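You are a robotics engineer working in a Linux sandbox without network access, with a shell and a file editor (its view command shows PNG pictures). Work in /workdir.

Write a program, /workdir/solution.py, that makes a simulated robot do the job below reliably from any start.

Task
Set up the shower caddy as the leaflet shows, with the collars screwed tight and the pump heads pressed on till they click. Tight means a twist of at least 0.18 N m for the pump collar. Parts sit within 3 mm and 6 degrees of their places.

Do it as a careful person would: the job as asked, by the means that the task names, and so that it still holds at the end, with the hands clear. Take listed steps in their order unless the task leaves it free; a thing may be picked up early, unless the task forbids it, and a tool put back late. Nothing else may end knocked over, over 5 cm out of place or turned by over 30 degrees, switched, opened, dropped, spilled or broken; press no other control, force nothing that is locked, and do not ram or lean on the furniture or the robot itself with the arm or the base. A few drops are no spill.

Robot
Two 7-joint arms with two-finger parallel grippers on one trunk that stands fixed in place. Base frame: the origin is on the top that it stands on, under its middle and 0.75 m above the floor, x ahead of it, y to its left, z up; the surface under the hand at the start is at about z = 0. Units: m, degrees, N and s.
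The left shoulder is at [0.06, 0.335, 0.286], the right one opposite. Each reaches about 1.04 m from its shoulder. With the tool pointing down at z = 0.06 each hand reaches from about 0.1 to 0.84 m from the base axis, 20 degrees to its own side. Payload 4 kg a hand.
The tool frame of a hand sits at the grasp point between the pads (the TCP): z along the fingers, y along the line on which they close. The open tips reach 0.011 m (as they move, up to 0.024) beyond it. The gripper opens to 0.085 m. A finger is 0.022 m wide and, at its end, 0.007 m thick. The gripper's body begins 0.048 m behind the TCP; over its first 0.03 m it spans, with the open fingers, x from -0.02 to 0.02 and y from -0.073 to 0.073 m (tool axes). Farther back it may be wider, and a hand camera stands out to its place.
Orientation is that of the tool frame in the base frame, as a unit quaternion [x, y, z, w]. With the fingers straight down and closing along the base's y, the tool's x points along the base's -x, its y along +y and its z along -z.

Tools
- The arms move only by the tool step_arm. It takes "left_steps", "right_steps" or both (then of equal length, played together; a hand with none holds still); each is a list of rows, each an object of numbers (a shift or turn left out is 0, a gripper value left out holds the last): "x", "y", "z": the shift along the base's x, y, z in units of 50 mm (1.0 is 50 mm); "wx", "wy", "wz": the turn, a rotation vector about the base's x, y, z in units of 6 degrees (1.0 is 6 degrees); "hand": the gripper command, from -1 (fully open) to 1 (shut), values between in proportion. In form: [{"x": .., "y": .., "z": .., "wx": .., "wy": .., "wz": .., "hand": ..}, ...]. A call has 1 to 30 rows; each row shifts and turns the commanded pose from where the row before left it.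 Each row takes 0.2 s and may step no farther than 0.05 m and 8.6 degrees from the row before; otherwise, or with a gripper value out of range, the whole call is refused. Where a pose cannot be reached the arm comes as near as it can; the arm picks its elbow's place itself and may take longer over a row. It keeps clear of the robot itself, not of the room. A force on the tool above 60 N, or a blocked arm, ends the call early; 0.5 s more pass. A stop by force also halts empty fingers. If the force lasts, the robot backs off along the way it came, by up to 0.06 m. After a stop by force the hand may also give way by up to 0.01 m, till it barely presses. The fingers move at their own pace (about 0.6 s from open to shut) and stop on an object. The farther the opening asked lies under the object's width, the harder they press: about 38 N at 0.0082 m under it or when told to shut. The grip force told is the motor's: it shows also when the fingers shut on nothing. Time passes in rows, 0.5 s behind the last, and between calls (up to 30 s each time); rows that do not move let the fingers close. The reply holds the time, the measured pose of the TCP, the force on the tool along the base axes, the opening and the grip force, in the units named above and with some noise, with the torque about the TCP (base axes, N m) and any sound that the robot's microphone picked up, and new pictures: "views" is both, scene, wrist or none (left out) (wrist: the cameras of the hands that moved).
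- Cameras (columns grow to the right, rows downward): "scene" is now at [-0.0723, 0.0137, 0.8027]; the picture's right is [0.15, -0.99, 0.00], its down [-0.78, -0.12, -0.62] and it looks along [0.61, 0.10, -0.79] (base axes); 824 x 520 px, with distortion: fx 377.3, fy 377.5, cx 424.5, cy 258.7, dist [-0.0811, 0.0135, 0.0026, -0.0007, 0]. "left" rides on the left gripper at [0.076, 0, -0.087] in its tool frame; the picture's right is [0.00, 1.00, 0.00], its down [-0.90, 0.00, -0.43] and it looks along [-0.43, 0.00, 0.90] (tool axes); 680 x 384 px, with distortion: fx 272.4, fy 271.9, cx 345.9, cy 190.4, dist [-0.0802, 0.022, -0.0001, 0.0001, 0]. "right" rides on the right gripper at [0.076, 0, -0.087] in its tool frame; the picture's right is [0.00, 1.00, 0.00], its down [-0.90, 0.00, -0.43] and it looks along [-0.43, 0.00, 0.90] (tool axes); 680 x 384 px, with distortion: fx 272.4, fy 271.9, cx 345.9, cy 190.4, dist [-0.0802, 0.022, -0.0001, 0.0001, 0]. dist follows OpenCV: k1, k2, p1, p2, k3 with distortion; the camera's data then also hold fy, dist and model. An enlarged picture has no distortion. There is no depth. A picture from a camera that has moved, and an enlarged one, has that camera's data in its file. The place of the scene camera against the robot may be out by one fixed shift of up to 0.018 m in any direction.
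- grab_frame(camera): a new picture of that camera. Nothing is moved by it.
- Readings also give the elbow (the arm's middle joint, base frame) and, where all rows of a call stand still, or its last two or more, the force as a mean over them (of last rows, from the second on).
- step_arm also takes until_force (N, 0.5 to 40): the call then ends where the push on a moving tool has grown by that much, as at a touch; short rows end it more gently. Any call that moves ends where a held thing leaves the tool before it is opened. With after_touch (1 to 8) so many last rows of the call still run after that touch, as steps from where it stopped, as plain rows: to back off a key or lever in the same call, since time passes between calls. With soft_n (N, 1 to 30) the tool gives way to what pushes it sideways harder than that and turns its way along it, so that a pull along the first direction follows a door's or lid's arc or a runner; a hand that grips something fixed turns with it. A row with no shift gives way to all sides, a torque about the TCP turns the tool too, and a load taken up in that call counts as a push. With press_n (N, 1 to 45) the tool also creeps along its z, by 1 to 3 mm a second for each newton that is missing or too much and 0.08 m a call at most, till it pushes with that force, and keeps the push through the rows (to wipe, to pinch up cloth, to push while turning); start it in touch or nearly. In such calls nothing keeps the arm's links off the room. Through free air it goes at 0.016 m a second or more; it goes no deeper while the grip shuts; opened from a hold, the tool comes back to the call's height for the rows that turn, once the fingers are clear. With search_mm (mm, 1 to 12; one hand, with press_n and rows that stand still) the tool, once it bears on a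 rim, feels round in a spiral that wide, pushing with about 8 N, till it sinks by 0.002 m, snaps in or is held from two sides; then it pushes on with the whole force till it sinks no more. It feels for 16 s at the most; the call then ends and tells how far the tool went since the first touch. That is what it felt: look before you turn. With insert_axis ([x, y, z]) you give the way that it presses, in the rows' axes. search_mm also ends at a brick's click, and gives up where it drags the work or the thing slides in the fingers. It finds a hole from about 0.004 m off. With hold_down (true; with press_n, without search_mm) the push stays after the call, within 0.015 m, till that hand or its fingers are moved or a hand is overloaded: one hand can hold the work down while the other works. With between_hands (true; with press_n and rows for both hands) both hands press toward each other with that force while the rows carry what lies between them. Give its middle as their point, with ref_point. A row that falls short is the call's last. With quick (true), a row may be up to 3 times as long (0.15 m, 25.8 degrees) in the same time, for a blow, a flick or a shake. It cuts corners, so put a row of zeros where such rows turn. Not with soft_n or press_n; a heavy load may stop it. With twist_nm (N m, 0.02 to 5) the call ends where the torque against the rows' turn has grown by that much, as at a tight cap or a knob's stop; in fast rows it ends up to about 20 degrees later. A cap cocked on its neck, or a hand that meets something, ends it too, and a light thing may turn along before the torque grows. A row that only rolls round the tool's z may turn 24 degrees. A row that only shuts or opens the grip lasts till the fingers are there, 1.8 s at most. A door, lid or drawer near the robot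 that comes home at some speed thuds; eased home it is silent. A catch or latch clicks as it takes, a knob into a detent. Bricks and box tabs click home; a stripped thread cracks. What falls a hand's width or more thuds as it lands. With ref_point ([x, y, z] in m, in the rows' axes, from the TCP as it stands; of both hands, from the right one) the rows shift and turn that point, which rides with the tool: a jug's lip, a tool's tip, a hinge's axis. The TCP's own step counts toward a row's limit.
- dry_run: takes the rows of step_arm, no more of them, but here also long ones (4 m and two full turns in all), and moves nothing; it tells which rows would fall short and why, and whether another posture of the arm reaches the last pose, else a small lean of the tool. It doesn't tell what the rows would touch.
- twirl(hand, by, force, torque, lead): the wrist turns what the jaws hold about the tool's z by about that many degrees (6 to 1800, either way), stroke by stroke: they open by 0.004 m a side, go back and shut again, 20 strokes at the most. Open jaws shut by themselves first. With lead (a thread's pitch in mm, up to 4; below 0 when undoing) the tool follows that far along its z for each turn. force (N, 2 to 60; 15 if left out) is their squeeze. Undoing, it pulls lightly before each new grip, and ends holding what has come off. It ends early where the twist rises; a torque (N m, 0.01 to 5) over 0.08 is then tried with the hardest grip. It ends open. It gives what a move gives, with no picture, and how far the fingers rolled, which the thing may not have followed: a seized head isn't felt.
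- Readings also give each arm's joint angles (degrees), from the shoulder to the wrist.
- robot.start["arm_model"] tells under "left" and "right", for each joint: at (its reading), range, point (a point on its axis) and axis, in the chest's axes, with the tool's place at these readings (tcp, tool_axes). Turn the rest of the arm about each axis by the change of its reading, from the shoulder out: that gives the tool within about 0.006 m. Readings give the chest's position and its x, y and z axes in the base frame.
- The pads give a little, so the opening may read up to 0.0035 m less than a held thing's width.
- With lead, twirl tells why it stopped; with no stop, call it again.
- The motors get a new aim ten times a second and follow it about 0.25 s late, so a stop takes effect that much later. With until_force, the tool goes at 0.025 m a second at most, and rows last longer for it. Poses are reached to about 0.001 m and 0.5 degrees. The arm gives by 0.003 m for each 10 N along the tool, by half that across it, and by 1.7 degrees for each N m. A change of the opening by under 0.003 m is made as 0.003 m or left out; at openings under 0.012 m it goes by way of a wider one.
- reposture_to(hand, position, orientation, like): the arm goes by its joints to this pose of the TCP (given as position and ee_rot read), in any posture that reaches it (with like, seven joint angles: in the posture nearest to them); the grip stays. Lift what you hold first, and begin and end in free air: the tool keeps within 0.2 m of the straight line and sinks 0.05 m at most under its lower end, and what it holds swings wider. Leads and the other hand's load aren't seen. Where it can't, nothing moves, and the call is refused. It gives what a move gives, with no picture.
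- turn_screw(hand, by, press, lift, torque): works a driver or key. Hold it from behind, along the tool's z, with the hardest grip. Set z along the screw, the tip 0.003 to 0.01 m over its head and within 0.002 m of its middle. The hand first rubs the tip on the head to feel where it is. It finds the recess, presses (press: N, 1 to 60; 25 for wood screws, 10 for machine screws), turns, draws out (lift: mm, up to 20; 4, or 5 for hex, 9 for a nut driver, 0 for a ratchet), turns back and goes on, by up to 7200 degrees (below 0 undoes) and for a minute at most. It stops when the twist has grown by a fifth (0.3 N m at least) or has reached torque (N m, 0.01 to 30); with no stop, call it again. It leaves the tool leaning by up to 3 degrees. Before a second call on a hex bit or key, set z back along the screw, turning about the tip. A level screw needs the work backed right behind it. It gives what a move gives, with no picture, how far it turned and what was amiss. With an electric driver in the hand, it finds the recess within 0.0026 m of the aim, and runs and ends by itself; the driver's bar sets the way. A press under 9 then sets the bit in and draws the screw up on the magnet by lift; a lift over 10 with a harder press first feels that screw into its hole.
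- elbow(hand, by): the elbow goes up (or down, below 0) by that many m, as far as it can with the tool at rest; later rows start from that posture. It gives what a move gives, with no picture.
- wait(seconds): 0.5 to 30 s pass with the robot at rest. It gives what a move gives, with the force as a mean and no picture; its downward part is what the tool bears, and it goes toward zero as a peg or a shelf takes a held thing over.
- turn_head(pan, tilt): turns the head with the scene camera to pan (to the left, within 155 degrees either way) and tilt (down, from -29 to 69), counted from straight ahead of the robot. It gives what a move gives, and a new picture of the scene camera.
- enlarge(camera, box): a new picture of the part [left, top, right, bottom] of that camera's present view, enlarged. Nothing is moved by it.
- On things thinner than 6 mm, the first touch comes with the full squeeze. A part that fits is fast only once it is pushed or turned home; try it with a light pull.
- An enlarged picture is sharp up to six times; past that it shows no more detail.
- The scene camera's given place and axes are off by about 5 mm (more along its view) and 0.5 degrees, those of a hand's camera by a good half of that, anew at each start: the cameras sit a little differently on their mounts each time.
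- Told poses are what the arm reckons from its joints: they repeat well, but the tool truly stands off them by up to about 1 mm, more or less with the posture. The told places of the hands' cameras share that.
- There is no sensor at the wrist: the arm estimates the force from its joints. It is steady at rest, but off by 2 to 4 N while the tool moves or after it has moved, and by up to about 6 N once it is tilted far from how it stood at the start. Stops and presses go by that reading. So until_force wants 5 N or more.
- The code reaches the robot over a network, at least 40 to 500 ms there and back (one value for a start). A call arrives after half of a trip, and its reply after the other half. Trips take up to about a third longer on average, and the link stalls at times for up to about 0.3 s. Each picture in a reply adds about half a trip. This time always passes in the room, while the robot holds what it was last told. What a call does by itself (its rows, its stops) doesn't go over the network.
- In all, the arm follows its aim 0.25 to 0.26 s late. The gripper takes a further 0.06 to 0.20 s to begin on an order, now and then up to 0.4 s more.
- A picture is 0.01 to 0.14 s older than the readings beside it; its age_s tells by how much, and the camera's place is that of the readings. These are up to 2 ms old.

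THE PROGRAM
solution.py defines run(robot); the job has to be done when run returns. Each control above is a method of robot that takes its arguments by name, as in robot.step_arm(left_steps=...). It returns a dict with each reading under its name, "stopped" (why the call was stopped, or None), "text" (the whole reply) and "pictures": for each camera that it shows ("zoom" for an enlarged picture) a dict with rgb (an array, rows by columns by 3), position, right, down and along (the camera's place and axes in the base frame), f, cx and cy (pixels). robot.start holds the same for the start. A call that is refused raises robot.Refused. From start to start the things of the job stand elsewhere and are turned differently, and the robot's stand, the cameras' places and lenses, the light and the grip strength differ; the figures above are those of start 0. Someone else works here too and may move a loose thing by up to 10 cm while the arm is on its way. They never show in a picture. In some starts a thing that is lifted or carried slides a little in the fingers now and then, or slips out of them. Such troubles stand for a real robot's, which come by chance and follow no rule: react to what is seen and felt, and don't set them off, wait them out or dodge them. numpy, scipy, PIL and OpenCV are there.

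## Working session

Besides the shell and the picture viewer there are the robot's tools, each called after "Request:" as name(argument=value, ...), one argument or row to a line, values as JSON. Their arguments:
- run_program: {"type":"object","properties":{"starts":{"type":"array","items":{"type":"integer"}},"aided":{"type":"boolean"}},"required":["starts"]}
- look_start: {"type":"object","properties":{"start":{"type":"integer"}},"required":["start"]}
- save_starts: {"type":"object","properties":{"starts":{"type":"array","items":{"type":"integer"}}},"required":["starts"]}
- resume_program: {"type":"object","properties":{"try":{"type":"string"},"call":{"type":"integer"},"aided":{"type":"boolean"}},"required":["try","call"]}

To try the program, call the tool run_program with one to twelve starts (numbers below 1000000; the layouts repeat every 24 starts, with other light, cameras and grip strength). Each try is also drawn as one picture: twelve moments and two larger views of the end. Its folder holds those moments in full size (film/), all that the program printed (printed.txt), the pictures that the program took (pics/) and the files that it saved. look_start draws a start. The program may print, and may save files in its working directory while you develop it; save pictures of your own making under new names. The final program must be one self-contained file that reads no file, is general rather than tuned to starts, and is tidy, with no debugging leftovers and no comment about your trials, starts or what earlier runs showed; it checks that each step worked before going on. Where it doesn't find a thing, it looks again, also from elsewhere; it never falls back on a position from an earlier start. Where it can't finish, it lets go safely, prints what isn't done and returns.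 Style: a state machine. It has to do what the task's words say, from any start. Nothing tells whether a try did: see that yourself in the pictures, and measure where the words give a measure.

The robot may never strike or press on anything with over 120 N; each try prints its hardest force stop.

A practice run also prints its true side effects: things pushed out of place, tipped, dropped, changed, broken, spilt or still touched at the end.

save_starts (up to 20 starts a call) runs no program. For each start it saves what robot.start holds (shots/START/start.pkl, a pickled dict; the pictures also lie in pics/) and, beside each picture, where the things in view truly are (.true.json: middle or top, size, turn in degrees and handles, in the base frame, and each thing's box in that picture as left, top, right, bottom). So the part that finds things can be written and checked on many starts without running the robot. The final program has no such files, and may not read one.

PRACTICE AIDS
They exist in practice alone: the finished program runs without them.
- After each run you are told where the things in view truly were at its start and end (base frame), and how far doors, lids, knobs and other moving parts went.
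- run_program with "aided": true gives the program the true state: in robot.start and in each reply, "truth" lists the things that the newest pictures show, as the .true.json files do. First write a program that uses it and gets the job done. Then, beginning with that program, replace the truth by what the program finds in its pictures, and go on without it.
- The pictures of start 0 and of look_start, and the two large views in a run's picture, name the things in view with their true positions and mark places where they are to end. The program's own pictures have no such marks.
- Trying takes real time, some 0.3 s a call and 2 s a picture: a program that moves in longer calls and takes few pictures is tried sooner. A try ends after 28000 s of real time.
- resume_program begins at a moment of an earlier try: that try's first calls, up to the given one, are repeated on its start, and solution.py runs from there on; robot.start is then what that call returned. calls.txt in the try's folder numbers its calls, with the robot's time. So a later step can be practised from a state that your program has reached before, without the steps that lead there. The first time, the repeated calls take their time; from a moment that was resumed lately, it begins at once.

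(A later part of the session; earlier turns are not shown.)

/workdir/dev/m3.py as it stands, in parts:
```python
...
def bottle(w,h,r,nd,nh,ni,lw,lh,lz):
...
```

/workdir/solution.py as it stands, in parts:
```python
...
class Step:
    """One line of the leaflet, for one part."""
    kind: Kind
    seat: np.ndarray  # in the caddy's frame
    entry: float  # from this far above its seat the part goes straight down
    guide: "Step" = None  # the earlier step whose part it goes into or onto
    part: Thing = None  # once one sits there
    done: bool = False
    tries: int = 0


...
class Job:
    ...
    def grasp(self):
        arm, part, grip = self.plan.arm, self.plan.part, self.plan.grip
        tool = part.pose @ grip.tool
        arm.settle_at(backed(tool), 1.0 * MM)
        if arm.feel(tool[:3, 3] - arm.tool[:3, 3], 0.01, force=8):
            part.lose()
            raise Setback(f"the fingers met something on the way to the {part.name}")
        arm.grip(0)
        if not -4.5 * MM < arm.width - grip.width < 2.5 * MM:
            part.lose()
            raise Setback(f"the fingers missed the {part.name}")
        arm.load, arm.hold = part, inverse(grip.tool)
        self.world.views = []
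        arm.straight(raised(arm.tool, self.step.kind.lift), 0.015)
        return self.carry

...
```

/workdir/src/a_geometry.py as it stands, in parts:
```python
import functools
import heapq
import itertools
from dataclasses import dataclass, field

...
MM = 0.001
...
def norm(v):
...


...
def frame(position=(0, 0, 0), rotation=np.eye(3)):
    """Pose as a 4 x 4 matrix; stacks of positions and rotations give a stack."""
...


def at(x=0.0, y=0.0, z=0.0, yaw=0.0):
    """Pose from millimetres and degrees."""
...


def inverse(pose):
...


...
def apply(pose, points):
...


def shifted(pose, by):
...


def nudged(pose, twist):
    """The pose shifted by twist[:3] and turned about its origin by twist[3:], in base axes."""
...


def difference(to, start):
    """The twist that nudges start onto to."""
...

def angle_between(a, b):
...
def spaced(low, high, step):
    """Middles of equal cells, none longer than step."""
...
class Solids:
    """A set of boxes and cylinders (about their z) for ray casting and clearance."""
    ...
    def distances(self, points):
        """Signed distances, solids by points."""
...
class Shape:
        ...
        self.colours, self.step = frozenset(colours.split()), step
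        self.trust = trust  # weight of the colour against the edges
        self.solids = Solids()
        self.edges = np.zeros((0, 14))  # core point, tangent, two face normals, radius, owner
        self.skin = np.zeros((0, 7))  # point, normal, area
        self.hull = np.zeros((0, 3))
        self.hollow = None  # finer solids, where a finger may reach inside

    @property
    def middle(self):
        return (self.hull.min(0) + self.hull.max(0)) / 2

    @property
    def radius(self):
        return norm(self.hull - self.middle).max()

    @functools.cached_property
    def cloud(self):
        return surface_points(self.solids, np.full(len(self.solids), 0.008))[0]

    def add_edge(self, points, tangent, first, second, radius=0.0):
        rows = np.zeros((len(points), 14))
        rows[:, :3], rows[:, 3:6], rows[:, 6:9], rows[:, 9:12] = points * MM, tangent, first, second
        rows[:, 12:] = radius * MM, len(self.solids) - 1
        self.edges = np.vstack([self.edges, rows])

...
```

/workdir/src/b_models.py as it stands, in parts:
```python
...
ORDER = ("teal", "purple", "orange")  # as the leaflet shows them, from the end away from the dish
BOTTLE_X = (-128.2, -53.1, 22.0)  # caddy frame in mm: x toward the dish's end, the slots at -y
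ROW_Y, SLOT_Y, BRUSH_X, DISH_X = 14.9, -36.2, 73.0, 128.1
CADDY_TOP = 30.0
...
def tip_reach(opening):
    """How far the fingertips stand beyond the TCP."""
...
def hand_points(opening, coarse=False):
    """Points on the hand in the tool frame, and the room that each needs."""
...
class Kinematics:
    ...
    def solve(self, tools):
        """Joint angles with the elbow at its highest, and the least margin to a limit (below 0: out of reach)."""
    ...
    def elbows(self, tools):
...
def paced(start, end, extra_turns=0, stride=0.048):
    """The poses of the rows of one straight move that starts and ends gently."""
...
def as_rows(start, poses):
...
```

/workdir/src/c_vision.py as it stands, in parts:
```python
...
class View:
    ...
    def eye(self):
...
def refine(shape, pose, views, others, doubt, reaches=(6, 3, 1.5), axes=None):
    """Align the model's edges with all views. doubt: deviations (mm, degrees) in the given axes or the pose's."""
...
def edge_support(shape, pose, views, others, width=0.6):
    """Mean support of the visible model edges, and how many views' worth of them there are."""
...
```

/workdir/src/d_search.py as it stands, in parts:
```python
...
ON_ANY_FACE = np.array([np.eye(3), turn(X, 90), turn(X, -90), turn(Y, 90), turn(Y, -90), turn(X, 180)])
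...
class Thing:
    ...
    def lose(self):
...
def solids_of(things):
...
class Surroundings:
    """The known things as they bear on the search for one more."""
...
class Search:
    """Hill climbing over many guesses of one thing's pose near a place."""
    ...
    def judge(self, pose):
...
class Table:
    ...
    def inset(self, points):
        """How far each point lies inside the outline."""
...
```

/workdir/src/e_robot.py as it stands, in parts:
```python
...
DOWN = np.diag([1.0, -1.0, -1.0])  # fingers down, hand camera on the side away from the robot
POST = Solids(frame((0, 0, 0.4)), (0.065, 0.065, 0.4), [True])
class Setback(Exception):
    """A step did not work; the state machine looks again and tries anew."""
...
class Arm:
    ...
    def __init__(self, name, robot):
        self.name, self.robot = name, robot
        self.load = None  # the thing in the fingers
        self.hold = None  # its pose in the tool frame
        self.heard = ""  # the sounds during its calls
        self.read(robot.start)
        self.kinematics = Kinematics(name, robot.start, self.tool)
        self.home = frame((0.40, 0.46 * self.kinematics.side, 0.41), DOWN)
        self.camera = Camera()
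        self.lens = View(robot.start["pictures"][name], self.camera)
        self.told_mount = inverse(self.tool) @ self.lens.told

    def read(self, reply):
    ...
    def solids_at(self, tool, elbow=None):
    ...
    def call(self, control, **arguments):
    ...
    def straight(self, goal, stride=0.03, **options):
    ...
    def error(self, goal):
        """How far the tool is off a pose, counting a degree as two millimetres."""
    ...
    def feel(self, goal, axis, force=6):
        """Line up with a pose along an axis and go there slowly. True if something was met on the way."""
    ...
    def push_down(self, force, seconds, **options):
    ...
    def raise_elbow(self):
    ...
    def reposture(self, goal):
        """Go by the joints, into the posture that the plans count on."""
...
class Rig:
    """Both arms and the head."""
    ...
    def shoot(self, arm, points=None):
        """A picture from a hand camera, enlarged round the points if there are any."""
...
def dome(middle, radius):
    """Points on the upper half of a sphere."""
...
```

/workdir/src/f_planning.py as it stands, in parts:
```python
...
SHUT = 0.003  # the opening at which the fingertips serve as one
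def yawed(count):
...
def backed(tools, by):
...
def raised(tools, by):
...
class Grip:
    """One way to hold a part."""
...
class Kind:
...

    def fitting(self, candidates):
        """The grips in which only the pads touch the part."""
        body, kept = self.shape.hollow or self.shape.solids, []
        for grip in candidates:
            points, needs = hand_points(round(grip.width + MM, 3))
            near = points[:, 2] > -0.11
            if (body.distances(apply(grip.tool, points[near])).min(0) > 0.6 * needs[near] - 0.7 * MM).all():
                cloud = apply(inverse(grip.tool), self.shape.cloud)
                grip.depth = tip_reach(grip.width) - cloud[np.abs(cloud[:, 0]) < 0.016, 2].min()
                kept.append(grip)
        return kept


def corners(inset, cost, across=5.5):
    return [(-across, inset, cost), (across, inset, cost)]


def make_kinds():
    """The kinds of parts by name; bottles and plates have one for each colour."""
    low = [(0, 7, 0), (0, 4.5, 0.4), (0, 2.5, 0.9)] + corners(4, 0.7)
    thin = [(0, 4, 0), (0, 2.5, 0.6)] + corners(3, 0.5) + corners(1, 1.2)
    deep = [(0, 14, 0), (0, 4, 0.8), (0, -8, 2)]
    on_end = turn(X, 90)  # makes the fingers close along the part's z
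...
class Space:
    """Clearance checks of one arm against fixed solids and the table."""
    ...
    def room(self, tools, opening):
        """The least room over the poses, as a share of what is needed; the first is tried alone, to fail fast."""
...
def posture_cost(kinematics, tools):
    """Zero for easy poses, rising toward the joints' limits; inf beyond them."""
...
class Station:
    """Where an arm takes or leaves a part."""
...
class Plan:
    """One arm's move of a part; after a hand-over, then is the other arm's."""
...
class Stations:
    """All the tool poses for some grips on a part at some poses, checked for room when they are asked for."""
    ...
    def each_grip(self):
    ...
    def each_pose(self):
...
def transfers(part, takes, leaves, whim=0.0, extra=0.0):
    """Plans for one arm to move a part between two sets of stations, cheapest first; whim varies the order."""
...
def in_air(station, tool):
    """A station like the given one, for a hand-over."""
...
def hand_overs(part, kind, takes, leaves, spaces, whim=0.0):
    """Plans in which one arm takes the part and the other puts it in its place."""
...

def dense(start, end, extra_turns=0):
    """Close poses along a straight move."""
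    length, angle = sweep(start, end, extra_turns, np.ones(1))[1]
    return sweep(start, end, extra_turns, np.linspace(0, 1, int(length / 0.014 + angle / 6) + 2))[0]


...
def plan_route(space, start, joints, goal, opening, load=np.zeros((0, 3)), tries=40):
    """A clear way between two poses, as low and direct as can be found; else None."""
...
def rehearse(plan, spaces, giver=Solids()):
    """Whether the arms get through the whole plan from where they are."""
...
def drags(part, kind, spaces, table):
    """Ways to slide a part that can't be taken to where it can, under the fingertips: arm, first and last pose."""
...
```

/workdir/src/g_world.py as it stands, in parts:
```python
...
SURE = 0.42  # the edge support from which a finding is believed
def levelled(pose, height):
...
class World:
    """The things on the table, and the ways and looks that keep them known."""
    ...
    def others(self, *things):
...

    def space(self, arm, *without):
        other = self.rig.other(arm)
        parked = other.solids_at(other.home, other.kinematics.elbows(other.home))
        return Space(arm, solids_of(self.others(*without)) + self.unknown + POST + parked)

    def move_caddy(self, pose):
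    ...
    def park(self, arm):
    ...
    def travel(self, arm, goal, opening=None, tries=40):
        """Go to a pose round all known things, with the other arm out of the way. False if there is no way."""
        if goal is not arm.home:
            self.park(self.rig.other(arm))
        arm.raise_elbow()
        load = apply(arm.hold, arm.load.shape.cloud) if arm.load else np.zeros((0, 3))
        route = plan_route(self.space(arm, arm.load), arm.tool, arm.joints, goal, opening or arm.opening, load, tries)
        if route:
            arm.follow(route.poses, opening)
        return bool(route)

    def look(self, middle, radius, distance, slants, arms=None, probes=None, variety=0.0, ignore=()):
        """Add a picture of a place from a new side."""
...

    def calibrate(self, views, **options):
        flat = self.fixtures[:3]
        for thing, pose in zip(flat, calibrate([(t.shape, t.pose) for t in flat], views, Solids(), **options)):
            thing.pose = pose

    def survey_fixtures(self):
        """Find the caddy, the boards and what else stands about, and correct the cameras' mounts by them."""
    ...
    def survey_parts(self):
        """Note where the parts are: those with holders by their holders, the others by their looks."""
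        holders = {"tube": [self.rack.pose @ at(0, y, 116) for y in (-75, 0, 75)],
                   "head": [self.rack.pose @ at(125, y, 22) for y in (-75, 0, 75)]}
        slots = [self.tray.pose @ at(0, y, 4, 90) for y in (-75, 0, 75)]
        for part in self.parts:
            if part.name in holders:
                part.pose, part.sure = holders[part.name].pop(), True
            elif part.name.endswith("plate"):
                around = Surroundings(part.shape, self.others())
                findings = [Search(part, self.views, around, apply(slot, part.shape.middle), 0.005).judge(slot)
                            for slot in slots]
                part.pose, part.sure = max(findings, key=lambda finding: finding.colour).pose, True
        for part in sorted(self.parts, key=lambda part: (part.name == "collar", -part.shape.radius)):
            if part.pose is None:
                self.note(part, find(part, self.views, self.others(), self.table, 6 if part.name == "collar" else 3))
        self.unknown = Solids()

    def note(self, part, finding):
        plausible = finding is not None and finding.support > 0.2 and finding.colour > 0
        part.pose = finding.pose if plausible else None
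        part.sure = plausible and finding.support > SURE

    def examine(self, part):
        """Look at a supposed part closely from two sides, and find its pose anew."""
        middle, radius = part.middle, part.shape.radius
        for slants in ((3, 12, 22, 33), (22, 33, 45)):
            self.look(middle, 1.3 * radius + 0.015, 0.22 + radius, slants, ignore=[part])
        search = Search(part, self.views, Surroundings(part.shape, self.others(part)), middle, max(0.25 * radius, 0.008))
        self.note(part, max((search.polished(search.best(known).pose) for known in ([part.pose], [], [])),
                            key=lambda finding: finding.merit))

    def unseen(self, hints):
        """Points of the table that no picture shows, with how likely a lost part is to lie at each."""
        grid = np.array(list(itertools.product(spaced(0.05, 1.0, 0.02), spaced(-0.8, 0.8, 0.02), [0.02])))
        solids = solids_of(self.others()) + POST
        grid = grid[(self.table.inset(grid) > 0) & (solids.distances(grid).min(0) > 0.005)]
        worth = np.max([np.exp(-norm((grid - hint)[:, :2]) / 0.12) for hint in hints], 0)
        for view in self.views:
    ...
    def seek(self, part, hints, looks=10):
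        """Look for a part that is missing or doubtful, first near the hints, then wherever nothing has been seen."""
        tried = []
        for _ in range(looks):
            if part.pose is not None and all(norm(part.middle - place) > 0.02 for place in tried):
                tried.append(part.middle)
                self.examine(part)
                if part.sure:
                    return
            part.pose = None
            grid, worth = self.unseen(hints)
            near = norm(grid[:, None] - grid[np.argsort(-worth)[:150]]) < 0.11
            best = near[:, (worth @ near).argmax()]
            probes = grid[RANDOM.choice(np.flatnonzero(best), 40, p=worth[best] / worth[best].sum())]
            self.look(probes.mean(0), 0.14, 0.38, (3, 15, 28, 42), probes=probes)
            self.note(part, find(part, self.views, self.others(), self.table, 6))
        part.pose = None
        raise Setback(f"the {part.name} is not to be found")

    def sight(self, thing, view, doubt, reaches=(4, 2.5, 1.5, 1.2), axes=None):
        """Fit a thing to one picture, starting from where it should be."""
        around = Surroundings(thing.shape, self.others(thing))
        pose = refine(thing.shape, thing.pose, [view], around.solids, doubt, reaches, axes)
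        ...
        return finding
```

View /workdir/runs/015_start22/film.png

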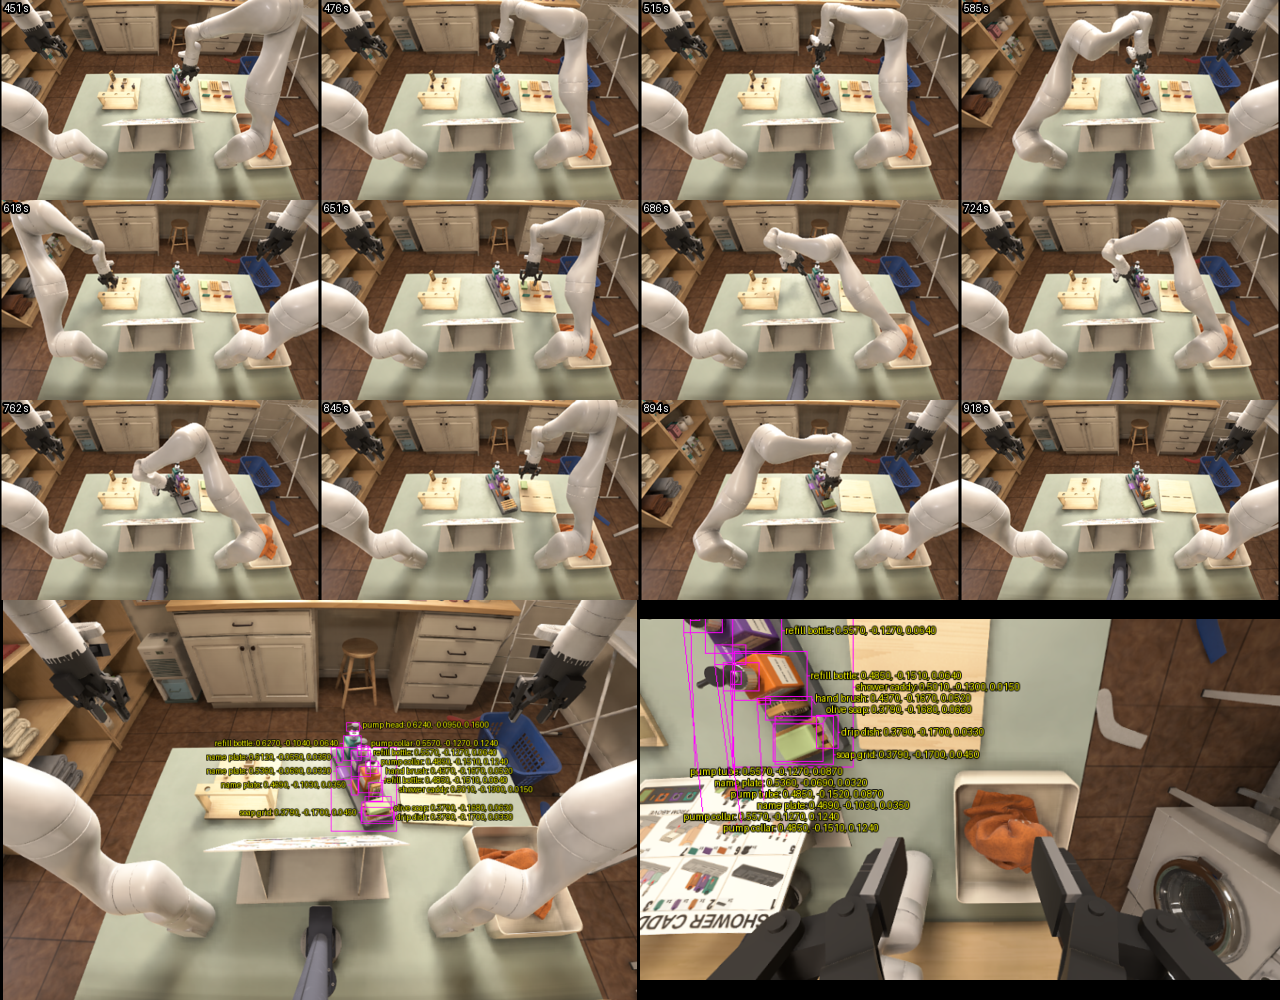

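```bash
cd /workdir && python3 - <<'E'
import re
p='src/g_world.py'; s=open(p).read()
s=s.replace('''    def space(self, arm, *without):
        other = self.rig.other(arm)
        parked = other.solids_at(other.home, other.kinematics.elbows(other.home))
        return Space(arm, solids_of(self.others(*without)) + self.unknown + POST + parked)
''','''    def obstacles(self, *without):
        return solids_of(self.others(*without)) + self.unknown + POST

    def space(self, arm, *without):
        """The room that an arm has once the other is parked."""
        other = self.rig.other(arm)
        return Space(arm, self.obstacles(*without) + other.solids_at(other.home))
''')
s=s.replace('''        """Go to a pose round all known things, with the other arm out of the way. False if there is no way."""
        if goal is not arm.home:
            self.park(self.rig.other(arm))
        arm.raise_elbow()
        load = apply(arm.hold, arm.load.shape.cloud) if arm.load else np.zeros((0, 3))
        route = plan_route(self.space(arm, arm.load), arm.tool, arm.joints, goal, opening or arm.opening, load, tries)
''','''        """Go to a pose round all known things; the other arm parks if it is idle. False if there is no way."""
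        other = self.rig.other(arm)
        if goal is not arm.home and not other.load:
            self.park(other)
        arm.raise_elbow()
        load = apply(arm.hold, arm.load.shape.cloud) if arm.load else np.zeros((0, 3))
        space = Space(arm, self.obstacles(arm.load) + other.solids)
        route = plan_route(space, arm.tool, arm.joints, goal, opening or arm.opening, load, tries)
''')
s=s.replace('''        self.unknown = Solids()

    def note(''','''        self.unknown = Solids()
        for arm in self.rig.arms:
            for x in (-80, 100):
                self.look(apply(self.caddy.pose, np.array([x, 0, CADDY_TOP]) * MM), 0.11, 0.2, (10, 22, 33), [arm],
                          variety=3, ignore=[self.caddy])
        self.calibrate(self.views, self.obstacles(*self.fixtures[:3]), reaches=(3, 2, 1.5, 1.5))

    def relocate_caddy(self):
        """Find the caddy anew, with all that it holds."""
        self.views, riders = [], [self.caddy, *self.placed]
        self.unknown = Solids(frame(self.caddy.middle), (0.27, 0.27, 0.16), [True])
        try:
            for slants in ((3, 12, 22), (22, 33), (22, 33)):
                self.look(self.caddy.middle, 0.27, 0.45, slants, ignore=riders)
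        finally:
            self.unknown = Solids()
        finding = find(self.caddy, self.views, self.others(*riders), self.table, 4)
        if finding is None or finding.support < 0.2:
            raise Setback("the caddy is not to be seen")
        self.move_caddy(levelled(finding.pose, 0))

    def note(''')
s=s.replace('''    def calibrate(self, views, **options):
        flat = self.fixtures[:3]
        for thing, pose in zip(flat, calibrate([(t.shape, t.pose) for t in flat], views, Solids(), **options)):''','''    def calibrate(self, views, hiders=Solids(), **options):
        flat = self.fixtures[:3]
        for thing, pose in zip(flat, calibrate([(t.shape, t.pose) for t in flat], views, hiders, **options)):''')
s=s.replace("self.look(probes.mean(0), 0.14, 0.38,","self.look(probes.mean(0), 0.18, 0.38,")
i=s.index('    def sight(')
s=s[:i]+'''    def sight(self, thing, view, doubt, reaches=(4, 2.5, 1.5, 1.2), axes=None, start=None):
        """Fit a thing to one picture, starting from where it should be."""
        around = Surroundings(thing.shape, self.others(thing))
        pose = refine(thing.shape, thing.pose if start is None else start, [view], around.solids, doubt, reaches, axes)
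        finding = Search(thing, [view], around, apply(pose, thing.shape.middle), 0.002).judge(pose)
        finding.support, finding.seen = edge_support(thing.shape, pose, [view], around.solids)
        return finding

    def sight_load(self, arm, view):
        """Measure how the load sits in the fingers. It counts as having slid only where that fits clearly better."""
        part, axes = arm.load, arm.tool[:3, :3]
        firm = self.sight(part, view, (0.3, 0.3, 0.3, 0.3, 0.3, 0.3), (2, 1.5, 1.2), axes)
        slides = [(x, 0, z, 0, tilt, 0) for x, z, tilt in itertools.product((-4, 0, 4), (0, 4, 9), (-8, 0, 8))]
        pad = at(z=tip_reach(arm.opening) / MM - 8)
        starts = arm.tool @ nudged(pad, np.array(slides) * np.repeat([MM, np.radians(1)], 3)) @ inverse(pad) @ arm.hold
        loose = max((self.sight(part, view, (3, 0.4, 3, 0.7, 5, 0.7), axes=axes, start=start) for start in starts),
                    key=lambda finding: finding.support)
        finding = loose if loose.support > firm.support + 0.06 else firm
        part.pose, arm.hold = finding.pose, inverse(arm.tool) @ finding.pose
        return finding
'''
open(p,'w').write(s)

p='src/f_planning.py'; s=open(p).read()
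s=s.replace('''    def fitting(self, candidates):
        """The grips in which only the pads touch the part."""
        body, kept = self.shape.hollow or self.shape.solids, []
        for grip in candidates:
            points, needs = hand_points(round(grip.width + MM, 3))
            near = points[:, 2] > -0.11
            if (body.distances(apply(grip.tool, points[near])).min(0) > 0.6 * needs[near] - 0.7 * MM).all():
                cloud = apply(inverse(grip.tool), self.shape.cloud)
                grip.depth = tip_reach(grip.width) - cloud[np.abs(cloud[:, 0]) < 0.016, 2].min()
                kept.append(grip)
        return kept
''','''    def fitting(self, candidates):
        """The grips in which only the pads touch the part."""
        body, kept = self.shape.hollow or self.shape.solids, []
        for grip in candidates:
            points, needs = hand_points(round(grip.width + MM, 3))
            near = points[:, 2] > -0.11
            if (body.distances(apply(grip.tool, points[near])).min(0) > 0.6 * needs[near] - 0.7 * MM).all():
                kept.append(self.measured(grip))
        return kept

    def measured(self, grip):
        cloud = apply(inverse(grip.tool), self.shape.cloud)
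        grip.depth = tip_reach(grip.width) - cloud[np.abs(cloud[:, 0]) < 0.016, 2].min(initial=tip_reach(grip.width))
        return grip

    def sits(self, pose, seat):
        """Whether a part at this pose is in that seat, with room left for the error of the measurement."""
        axes = [2] if len(self.symmetries) > 4 else [0, 2]
        angles = angle_between((seat @ self.symmetries)[:, :3, axes].swapaxes(1, 2), pose[:3, axes].T)
        shift = norm(apply(pose, self.shape.middle) - apply(seat, self.shape.middle))
        return shift < 2.4 * MM and angles.max(1).min() < 4.5
''')
s=s.replace('''def dense(start''','''def resting_places(part, spot, table, around):
    """Poses in which a part could be put down on free table near a spot, the steadiest ways up first."""
    shape = part.shape
    grid = np.array(list(itertools.product(spaced(0.2, 0.8, 0.04), spaced(-0.6, 0.6, 0.04), [0.01])))
    grid = grid[(table.inset(grid) > 0.1) & (around.distances(grid).min(0) > shape.radius + 0.03)]
    rests = frame(rotation=ON_ANY_FACE) @ frame(-shape.middle)
    heights = -apply(rests, shape.hull)[..., 2].min(1)
    for i, place in itertools.product(np.argsort(heights), grid[np.argsort(norm(grid - spot))[:12:3]]):
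        yield frame(np.r_[place[:2], heights[i]]) @ yawed(12) @ rests[i]


def dense(start''')
open(p,'w').write(s)
E
cat > src/h_job.py <<'E'


# -------------------------------------------------------------------- the job

POCKET_FLOOR = 8.0
THREAD = 9.2 * MM  # how far a collar sinks as it is screwed on
TWIST = 0.33  # N m: well over what counts as tight
TRIES = 12  # setbacks that one step may have


class State(enum.Enum):
    SURVEY = enum.auto()  # find everything and correct the cameras
    CHOOSE = enum.auto()  # turn to the leaflet's next step
    FIND = enum.auto()  # make sure of a part for it
    PLAN = enum.auto()  # pick arm, grip and way
    DRAG = enum.auto()  # slide a part that no hand can take
    APPROACH = enum.auto()  # go to the part and see that it is there
    GRASP = enum.auto()
    CARRY = enum.auto()
    OFFER = enum.auto()  # hold the part out for the other hand
    ALIGN = enum.auto()  # measure the part in the fingers against its seat
    LOWER = enum.auto()
    PRESS = enum.auto()  # a pump head, till it clicks
    RELEASE = enum.auto()
    CHECK = enum.auto()  # see that the part sits
    TIGHTEN = enum.auto()  # a collar
    SET_DOWN = enum.auto()  # put a badly held part on the table
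    RECOVER = enum.auto()
    INSPECT = enum.auto()  # look over the whole caddy
    FINISH = enum.auto()
    DONE = enum.auto()


@dataclass(eq=False)
class Step:
    """One line of the leaflet, for one part."""
    kind: Kind
    seat: np.ndarray  # in the caddy's frame
    entry: float  # from this far above the place where it is let go, the part goes straight down
    slack: float  # it has gone in once it is this near to that place
    guide: "Step" = None  # the earlier step whose part it has to meet
    drop: float = 0.0  # how far above its seat it is let go
    part: Thing = None  # once one sits there
    fast: bool = False  # screwed tight or clicked on
    done: bool = False
    tries: int = 0


def leaflet_steps():
    kinds = make_kinds()
    bottles = [Step(kinds[colour + " bottle"], at(x, ROW_Y, POCKET_FLOOR), 0.031, 0.010)
               for colour, x in zip(ORDER, BOTTLE_X)]
    tubes = [Step(kinds["tube"], bottle.seat @ at(z=111.4), 0.108, 0.008, bottle) for bottle in bottles]
    collars = [Step(kinds["collar"], bottle.seat @ at(z=97.5), 0.048, 0.004, bottle, THREAD) for bottle in bottles]
    heads = [Step(kinds["head"], bottle.seat @ at(z=136.5, yaw=-90), 0.019, 0.007, bottle) for bottle in bottles]
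    plates = [Step(kinds[colour + " plate"], at(x, SLOT_Y, 18), 0.016, 0.004, drop=0.005)
              for colour, x in zip(ORDER, BOTTLE_X)]
    dish = Step(kinds["dish"], at(DISH_X, 0, 22), 0.017, 0.004)
    grid = Step(kinds["grid"], dish.seat @ at(z=15), 0.016, 0.004, dish)
    soap = Step(kinds["soap"], grid.seat @ at(z=15), 0.012, 0.012)
    brush = Step(kinds["brush"], at(BRUSH_X, ROW_Y, POCKET_FLOOR), 0.031, 0.010)
    return bottles + tubes + collars + heads + plates + [dish, grid, soap, brush]


class Job:
    """The state machine. Each state is the method of its name, which returns the next state or raises a Setback."""

    def __init__(self, robot):
        self.rig, self.steps = Rig(robot), leaflet_steps()
        self.world = World(self.rig, [Thing(step.kind.name, step.kind.shape) for step in self.steps])
        self.step = self.steps[0]
        self.part = self.move = self.slide = None
        self.target = None  # the pose at which the part is let go
        self.surveyed = self.inspected = self.given_up = False

    @property
    def holder(self):
        return next((arm for arm in self.rig.arms if arm.load), None)

    @property
    def loose_parts(self):
        return [part for part in self.world.parts if part.name == self.step.kind.name and part not in self.world.placed]

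    @property
    def seat(self):
        return self.world.caddy.pose @ self.step.seat

    def after(self, setback):
        """The state that follows a setback."""
        print(f"{self.step.kind.name}: {setback}")
        self.step.tries += 1
        if self.step.tries > TRIES + 3:
            return State.DONE
        self.given_up = self.step.tries > TRIES
        return State.RECOVER if self.surveyed else State.FINISH if self.given_up else State.SURVEY

    def survey(self):
        for arm in self.rig.arms:
            arm.straight(raised(arm.tool, 0.40 - arm.tool[2, 3]))
        for arm in self.rig.arms:
            arm.reposture(arm.home)
        self.world.survey_fixtures()
        self.world.survey_parts()
        self.surveyed = True
        return State.CHOOSE

    def choose(self):
        open_steps = [step for step in self.steps if not step.done]
        if not open_steps:
            return State.FINISH if self.inspected else State.INSPECT
        self.step = open_steps[0]
        return State.CHECK if self.step.part else State.FIND

    def find(self):
        world, step, loose = self.world, self.step, self.loose_parts
        if not any(part.sure for part in loose):
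            part = min(loose, key=lambda part: (part.pose is None, part.last is None))
            world.seek(part, [world.rack.middle, world.tray.middle] if part.last is None else [part.last])
        for part in loose:
            if part.sure and step.kind.name != "head" and step.kind.sits(part.pose, self.resting_pose()):
                step.part = part
                world.placed.append(part)
                return State.CHECK
        return State.PLAN

    def resting_pose(self):
        """Where the step's part should be now that it is let go."""
        return raised(self.seat, THREAD * (self.step.kind.name == "collar" and not self.step.fast))

    def held_station(self):
        """The station at which the holding arm now is."""
        arm = self.holder
        grip = self.step.kind.measured(Grip(inverse(arm.hold), arm.width, 0))
        return in_air(Station(0, arm, grip, arm.tool, 0, 0, 0), arm.tool)

    def moves_in_hand(self, poses, entry):
        """Plans that bring the held part to one of some poses."""
        take, part = self.held_station(), self.holder.load
        leaves = Stations(self.world.space(take.arm, part), [take.grip], poses, entry, 0.008)
        return [Plan(leave.cost, part, take.grip.tool, take, leave) for leave in leaves.each_pose()]

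    def plan(self):
        step, kind, arms, holder = self.step, self.step.kind, self.rig.arms, self.holder
        parts = [holder.load] if holder else [part for part in self.loose_parts if part.sure]
        goals, whim = raised(self.seat, step.drop) @ kind.symmetries, 0.3 * step.tries
        spaces = {part: {arm: self.world.space(arm, part) for arm in arms} for part in parts}
        takes, leaves = {}, {}
        for part, arm in itertools.product(parts, arms):
            space = spaces[part][arm]
            takes[part, arm] = Stations(space, kind.grips + kind.pickups, part.pose @ kind.symmetries, kind.lift, 0.018)
            leaves[part, arm] = Stations(space, kind.grips, goals, step.entry, 0.008)

        def direct():
            if holder:
                return self.moves_in_hand(goals, step.entry)
            return heapq.merge(*(transfers(part, takes[part, arm], leaves[part, arm], whim,
                                           0.3 * (arm.error(arm.home) < 0.02)) for part, arm in takes))

        def by_both_hands():
            for part in parts:
                first = [self.held_station()] if holder else [s for arm in arms for s in takes[part, arm].each_grip()]
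                last = [station for arm in arms for station in leaves[part, arm].each_grip()]
                yield from hand_overs(part, kind, first, last, spaces[part], whim)

        for move in itertools.chain(itertools.islice(direct(), 25), itertools.islice(by_both_hands(), 25)):
            if rehearse(move, spaces[move.part]):
                self.move, self.part = move, move.part
                return State.CARRY if holder else State.APPROACH
        if holder:
            return State.SET_DOWN
        for self.part in parts:
            self.slide = next(drags(self.part, kind, spaces[self.part], self.world.table), None)
            if self.slide:
                return State.DRAG
        for part in parts:
            part.sure = False
        raise Setback("there is no way to move it")

    def drag(self):
        (arm, first, last), part = self.slide, self.part
        self.step.tries += 1
        if not self.world.travel(arm, raised(first, 0.025), SHUT, tries=200):
            raise Setback("there is no way to it")
        part.sure, self.world.views = False, []
        if arm.feel(raised(first, -0.006), -Z):
            shift = (last - first)[:3, 3]
            arm.step(as_rows(arm.tool, paced(arm.tool, shifted(arm.tool, shift), stride=0.004)),
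                     press_n=10, insert_axis=[0, 0, -1])
            part.pose = shifted(part.pose, (arm.tool - first)[:3, 3] * (1, 1, 0))
        arm.straight(raised(arm.tool, 0.028), 0.015)
        return State.FIND

    def approach(self):
        move, part, world = self.move, self.part, self.world
        if not world.travel(move.arm, backed(part.pose @ move.grasp, move.take.back), move.take.opening, tries=200):
            raise Setback("there is no way to it")
        view = self.rig.shoot(move.arm, dome(part.middle, 1.2 * part.shape.radius + 0.01))
        world.views = [view]
        if self.holder:
            finding = world.sight(part, view, (1, 1, 1, 1, 1, 1))
            if finding.support > SURE:
                part.pose = finding.pose
            return State.GRASP
        finding = world.sight(part, view, (2, 2, 0.3, 0.5, 0.5, 3), axes=np.eye(3))
        if finding.support < 0.3 or finding.colour < 0.1:
            part.lose()
            raise Setback("it is not where it was")
        part.pose = finding.pose
        return State.GRASP

    def grasp(self):
        move, part, giver = self.move, self.part, self.holder
        arm, take, tool = move.arm, move.take, part.pose @ move.grasp
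        self.world.views = []
        met = arm.feel(tool, tool[:3, 2], force=8) and arm.error(tool) > 0.004
        if not met:
            arm.grip(0)
        if met or not -4.5 * MM < arm.width - take.grip.width < 2.5 * MM:
            arm.grip(take.opening)
            arm.straight(backed(tool, take.back), 0.015)
            part.sure = bool(giver)
            raise Setback("the fingers met something on the way" if met else "the fingers missed it")
        planned = inverse(move.grasp)  # the pads centre the part and square it; the rest stays as it was
        arm.load, arm.hold = part, nudged(planned, difference(inverse(arm.tool) @ part.pose, planned) * (1, 0, 1, 0, 1, 0))
        arm.held_width = arm.width
        if giver:
            self.let_go(giver, self.given)
            self.world.park(giver)
        else:
            arm.straight(raised(arm.tool, take.rise), 0.015)
        return State.CARRY

    def let_go(self, arm, station):
        arm.load = None
        arm.grip(station.opening)
        arm.straight(backed(arm.tool, station.back), 0.02)
        self.world.views = []

    def carry(self):
        move, arm = self.move, self.move.arm
        if not self.world.travel(arm, raised(move.goal @ inverse(arm.hold), move.leave.rise), tries=200):
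            raise Setback("there is no way to carry it")
        return State.OFFER if move.then else State.ALIGN

    def offer(self):
        arm, part = self.move.arm, self.part
        self.world.sight_load(arm, self.rig.shoot(arm, dome(part.middle, 1.2 * part.shape.radius + 0.01)))
        self.given, self.move = self.move.leave, self.move.then
        return State.APPROACH

    def align(self):
        arm, step, part, world = self.move.arm, self.step, self.part, self.world
        symmetry = inverse(raised(self.seat, step.drop)) @ self.move.goal
        for _ in range(3):
            view = self.rig.shoot(arm, np.vstack([apply(part.pose, part.shape.hull),
                                                  dome(apply(self.seat, part.shape.middle), part.shape.radius + 0.025)]))
            if world.sight_load(arm, view).support < 0.25:
                raise Setback("it does not show in the fingers as it should")
            caddy = world.sight(world.caddy, view, (1.5, 1.5, 0.5, 0.1, 0.1, 0.5))
            if caddy.support < 0.3 and caddy.seen > 0.03:
                world.relocate_caddy()
                raise Setback("the caddy is not where it was")
            world.move_caddy(levelled(caddy.pose, 0))
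            seat = self.seat
            if step.guide:
                guide = world.sight(step.guide.part, view, (1, 1, 0.3, 0.1, 0.1, 0.5))
                seat = shifted(seat, (guide.pose - step.guide.part.pose)[:3, 3] * (1, 1, 0))
            self.target = raised(seat, step.drop) @ symmetry
            tool = self.target @ inverse(arm.hold)
            if arm.error(raised(tool, step.entry)) < 4 * MM:
                break
            space = world.space(arm, part)
            if space.room(raised(tool, np.linspace(0, step.entry, 4)), arm.width) < 0.3:
                raise Setback("it has slid too far in the fingers")
            arm.straight(raised(tool, step.entry), 0.01)
        return State.LOWER

    @property
    def height(self):
        """How far the held part still is above the place where it is let go."""
        return (self.part.pose - self.target)[2, 3]

    def back_out(self, reason):
        arm = self.move.arm
        arm.straight(raised(arm.tool, self.step.entry - self.height), 0.015)
        raise Setback(reason)

    def lower(self):
        arm, step = self.move.arm, self.step
        tool = self.target @ inverse(arm.hold)
        arm.heard = ""
        if not arm.feel(raised(tool, step.entry - 0.005), -Z):
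            arm.feel(raised(tool, -0.003), -Z)
        if self.height > step.slack:
            arm.push_down(10, 1, search_mm=4)
        arm.check_load()
        if self.height > step.slack:
            self.back_out("it does not go in")
        return State.PRESS if step.kind.name == "head" else State.RELEASE

    def press(self):
        arm = self.move.arm
        for force in (30, 45):
            if "snap" not in arm.heard:
                arm.push_down(force, 2)
        arm.push_down(3, 1.2)
        arm.check_load()
        self.step.fast = "snap" in arm.heard
        if not self.step.fast and self.height > 1.5 * MM:
            self.back_out("it does not click")
        return State.RELEASE

    def release(self):
        self.step.part = self.part
        self.world.placed.append(self.part)
        self.part.pose = self.resting_pose()
        self.let_go(self.move.arm, self.move.leave)
        return State.CHECK

    def sits(self, step, pose, view):
        """Whether a step's part is at a pose; where the picture leaves doubt, it is examined from two more sides."""
        part, world = step.part, self.world
        part.pose = pose
        finding = world.sight(part, view, (1.5, 1.5, 1.5, 2, 2, 2))
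        if finding.support < 0.35 or not step.kind.sits(finding.pose, pose):
            world.examine(part)
            if not (part.sure and step.kind.sits(part.pose, pose)):
                world.placed.remove(part)
                part.last = apply(pose, part.shape.middle)
                step.part, step.fast, step.done = None, False, False
                return False
        part.pose, part.sure = pose, True
        return True

    def check(self):
        step, world, pose = self.step, self.world, self.resting_pose()
        middle, radius = apply(pose, step.kind.shape.middle), 1.2 * step.kind.shape.radius + 0.02
        arm = min(self.rig.arms, key=lambda arm: norm(arm.tool[:3, 3] - middle))
        if norm(arm.tool[:3, 3] - middle) < 0.15:
            world.views.append(self.rig.shoot(arm, dome(middle, radius)))
        else:
            world.look(middle, radius, 0.25, (10, 22, 33, 45), ignore=[step.part])
        if not self.sits(step, pose, world.views[-1]):
            raise Setback("it does not sit in its place")
        if step.kind.name == "collar" and not step.fast:
            return State.TIGHTEN
        step.done = True
        return State.CHOOSE

    def tighten(self):
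        step, world, opening = self.step, self.world, 0.05
        tools = backed(raised(self.seat, 0.0105) @ yawed(24) @ frame(rotation=DOWN), tip_reach(0.034))
        options = [(cost + abs(arm.kinematics.solve(tool)[0][6]) / 100 + (arm is not self.move.arm), i, arm, tool)
                   for arm in self.rig.arms for i, (tool, cost) in enumerate(zip(tools, posture_cost(arm.kinematics, tools)))]
        for _, _, arm, tool in sorted(options, key=lambda option: option[:2])[:8]:
            if world.travel(arm, raised(tool, 0.05), opening):
                break
        else:
            raise Setback("there is no way to get at it")
        world.views, turned = [], 0
        while turned < 1800 and not step.fast:
            if arm.feel(raised(tool, max(THREAD - 0.003 * turned / 360, 0) - 0.001), -Z, force=8):
                break
            text = arm.call("twirl", hand=arm.name, by=720, force=20, torque=TWIST, lead=3)["text"]
            turned += abs(float(re.search(r"fingers rolled: (-?[\d.]+)", text).group(1)))
            step.fast = "rose to the torque" in text
            arm.grip(opening)
        arm.straight(raised(arm.tool, 0.05), 0.015)
        if not step.fast:
            raise Setback("it does not get tight")
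        return State.CHECK

    def set_down(self):
        arm, part, world = self.holder, self.holder.load, self.world
        for poses in resting_places(part, part.middle, world.table, world.obstacles(part)):
            for move in self.moves_in_hand(poses, 0.02)[:3]:
                if world.travel(arm, move.leave.above):
                    arm.feel(raised(move.leave.tool, -0.005), -Z)
                    self.let_go(arm, move.leave)
                    part.sure, part.last = False, part.middle
                    return State.FINISH if self.given_up else State.FIND
        raise Setback("there is no place to put it down")

    def recover(self):
        for arm in self.rig.arms:
            if arm.load:
                arm.grip(0)
                if not arm.has_load:
                    arm.load.lose()
                    arm.load, self.world.views = None, []
        if self.holder:
            self.world.park(self.rig.other(self.holder))
            return State.SET_DOWN if self.given_up else State.PLAN
        return State.FINISH if self.given_up else State.CHOOSE

    def inspect(self):
        self.inspected = True
        return State.CHOOSE

    def finish(self):
        for arm in sorted(self.rig.arms, key=lambda arm: arm.tool[2, 3]):
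            self.world.park(arm)
        return State.DONE


def run(robot):
    job, state = Job(robot), State.SURVEY
    while state is not State.DONE:
        try:
            state = getattr(job, state.name.lower())()
        except (Setback, robot.Refused) as setback:
            state = job.after(setback)
    undone = [step.kind.name for step in job.steps if not step.done]
    print("not done: " + ", ".join(undone) if undone else "the caddy is set up")
E
python3 - <<'E'
p='/workdir/src/a_geometry.py'; s=open(p).read()
s=s.replace("import functools\nimport heapq\nimport itertools\n","import enum\nimport functools\nimport heapq\nimport itertools\nimport re\n")
open(p,'w').write(s)
p='/workdir/src/e_robot.py'; s=open(p).read()
s=s.replace('''        self.heard = ""''','''        self.held_width = 0.0  # the opening when it was taken
        self.heard = ""''')
s=s.replace('''    @property
    def mount(self):''','''    @property
    def has_load(self):
        return self.width > max(self.held_width - 0.008, 0.5 * self.held_width)

    def check_load(self):
        if not self.has_load:
            raise Setback("it has slipped out of the fingers")

    @property
    def mount(self):''')
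open(p,'w').write(s)
E
grep -n "twirl" -A3 runs/014_start22/log.txt | cut -c1-700 | head -30; grep -n "snap\|heard" runs/015_start22/log.txt | cut -c1-500
```

```text
36:[21 542s]     twirl right {'by': 720, 'force': 20, 'torque': 0.25, 'lead': 2.5} fingers rolled: 720.0|strokes: 6 F [1.1, 1.9, 0.8] w 0.0505
37-[21 542s]    pos [554.9, -127.9, 135.5] q7 -22.1 M [-0.06  0.07  0.13]
38-[22 542s] [('shower caddy', [0.501, -0.13, 0.015], -162.0), ('pump collar', [0.556, -0.128, 0.118], 164.0)]
39:[23 582s]     twirl right {'by': 720, 'force': 20, 'torque': 0.25, 'lead': 2.5} fingers rolled: 364.0|strokes: 5|stopped: the twist at the wrist rose to the torque asked for F [-0.8, 1.1, 1.2] w 0.0505
40-[23 582s]    pos [557.3, -127.6, 132.7] q7 -33.2 M [-0.13 -0.14  0.07]
41-[24 582s] [('shower caddy', [0.501, -0.13, 0.015], -162.0), ('pump collar', [0.556, -0.127, 0.115], 154.0)]
42-[25 584s]   grip 0.05 w=0.0505
--
45:[29 652s]     twirl right {'by': 720, 'force': 20, 'torque': 0.5, 'lead': 2.5} fingers rolled: 720.0|strokes: 6 F [0.3, 1.4, 0.0] w 0.0508
46-[29 652s]    pos [626.6, -103.4, 134.5] q7 -21.0 M [0.02 0.2  0.15]
47-[30 652s] [('shower caddy', [0.501, -0.13, 0.015], -162.0), ('pump collar', [0.556, -0.127, 0.115], 154.0)]
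48:[31 694s]     twirl right {'by': 720, 'force': 20, 'torque': 0.5, 'lead': 2.5} fingers rolled: 379.0|strokes: 5|stopped: the twist at the wrist rose to the torque asked for F [0.4, 0.7, 1.4] w 0.05
49-[31 694s]    pos [627.5, -103.7, 132.6] q7 9.1 M [-0.06 -0.03  0.06]
50-[32 694s] [('shower caddy', [0.501, -0.13, 0.015], -162.0), ('pump collar', [0.556, -0.127, 0.115], 154.0)]
51-[33 696s]   grip 0.05 w=0.05
--
54:[37 754s]     twirl right {'by': 720, 'force': 20, 'torque': 1.0, 'lead': 2.5} fingers rolled: 720.0|strokes: 5 F [0.3, 1.2, 0.2] w 0.0505
55-[37 754s]    pos [484.9, -151.6, 134.8] q7 -170.0 M [-0.18 -0.17  0.07]
56-[38 754s] [('shower caddy', [0.501, -0.13, 0.015], -162.0), ('pump collar', [0.556, -0.127, 0.115], 154.0)]
57:[39 818s]     twirl right {'by': 720, 'force': 20, 'torque': 1.0, 'lead': 2.5} fingers rolled: 376.0|strokes: 6|stopped: it turns too hard, or the strokes slip, at about 0.81 N m F [-0.6, 0.7, -0.4] w 0.0495
58-[39 818s]    pos [484.8, -151.0, 133.3] q7 -47.7 M [-0.12 -0.25  0.13]
59-[40 818s] [('shower caddy', [0.501, -0.13, 0.015], -162.0), ('pump collar', [0.556, -0.127, 0.115], 154.0)]
60:[41 864s]     twirl right {'by': 720, 'force': 20, 'torque': 1.0, 'lead': 2.5} fingers rolled: 233.0|strokes: 5|stopped: it turns too hard, or the strokes slip, at about 0.89 N m F [-0.7, 1.1, 0.6] w 0.0508
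61-[41 864s]    pos [484.5, -151.1, 133.2] q7 -124.1 M [-0.2  -0.2  -0.05]
62-[42 864s] [('shower caddy', [0.501, -0.13, 0.015], -162.0), ('pump collar', [0.556, -0.127, 0.115], 154.0)]
63:[43 939s]     twirl right {'by': 720, 'force': 20, 'torque': 1.0, 'lead': 2.5} fingers rolled: 720.0|strokes: 5 F [0.8, 0.1, -0.2] w 0.05
64-[43 939s]    pos [484.9, -151.0, 132.7] q7 -122.0 M [-0.01  0.1  -0.04]
65-[44 939s] [('shower caddy', [0.501, -0.13, 0.015], -162.0), ('pump collar', [0.556, -0.127, 0.115], 154.0)]
66-[45 940s]   grip 0.05 w=0.05
49:[54 601s]     step_arm left {} heard: snap F [-3.3, 1.5, 20.5] w 0.0235
67:[73 637s]     step_arm left {'press_n': 45, 'search_mm': 4, 'insert_axis': [0, 0, -1]} the left tool went since the first touch: [0.0008, -0.0014, -0.01]|heard: snap|stopped in row 10 (left hand): it sank and bears again, or is held from two sides; the commanded pose is now the measured one F [-0.1, -0.1, 0.6] w 0.0235
```

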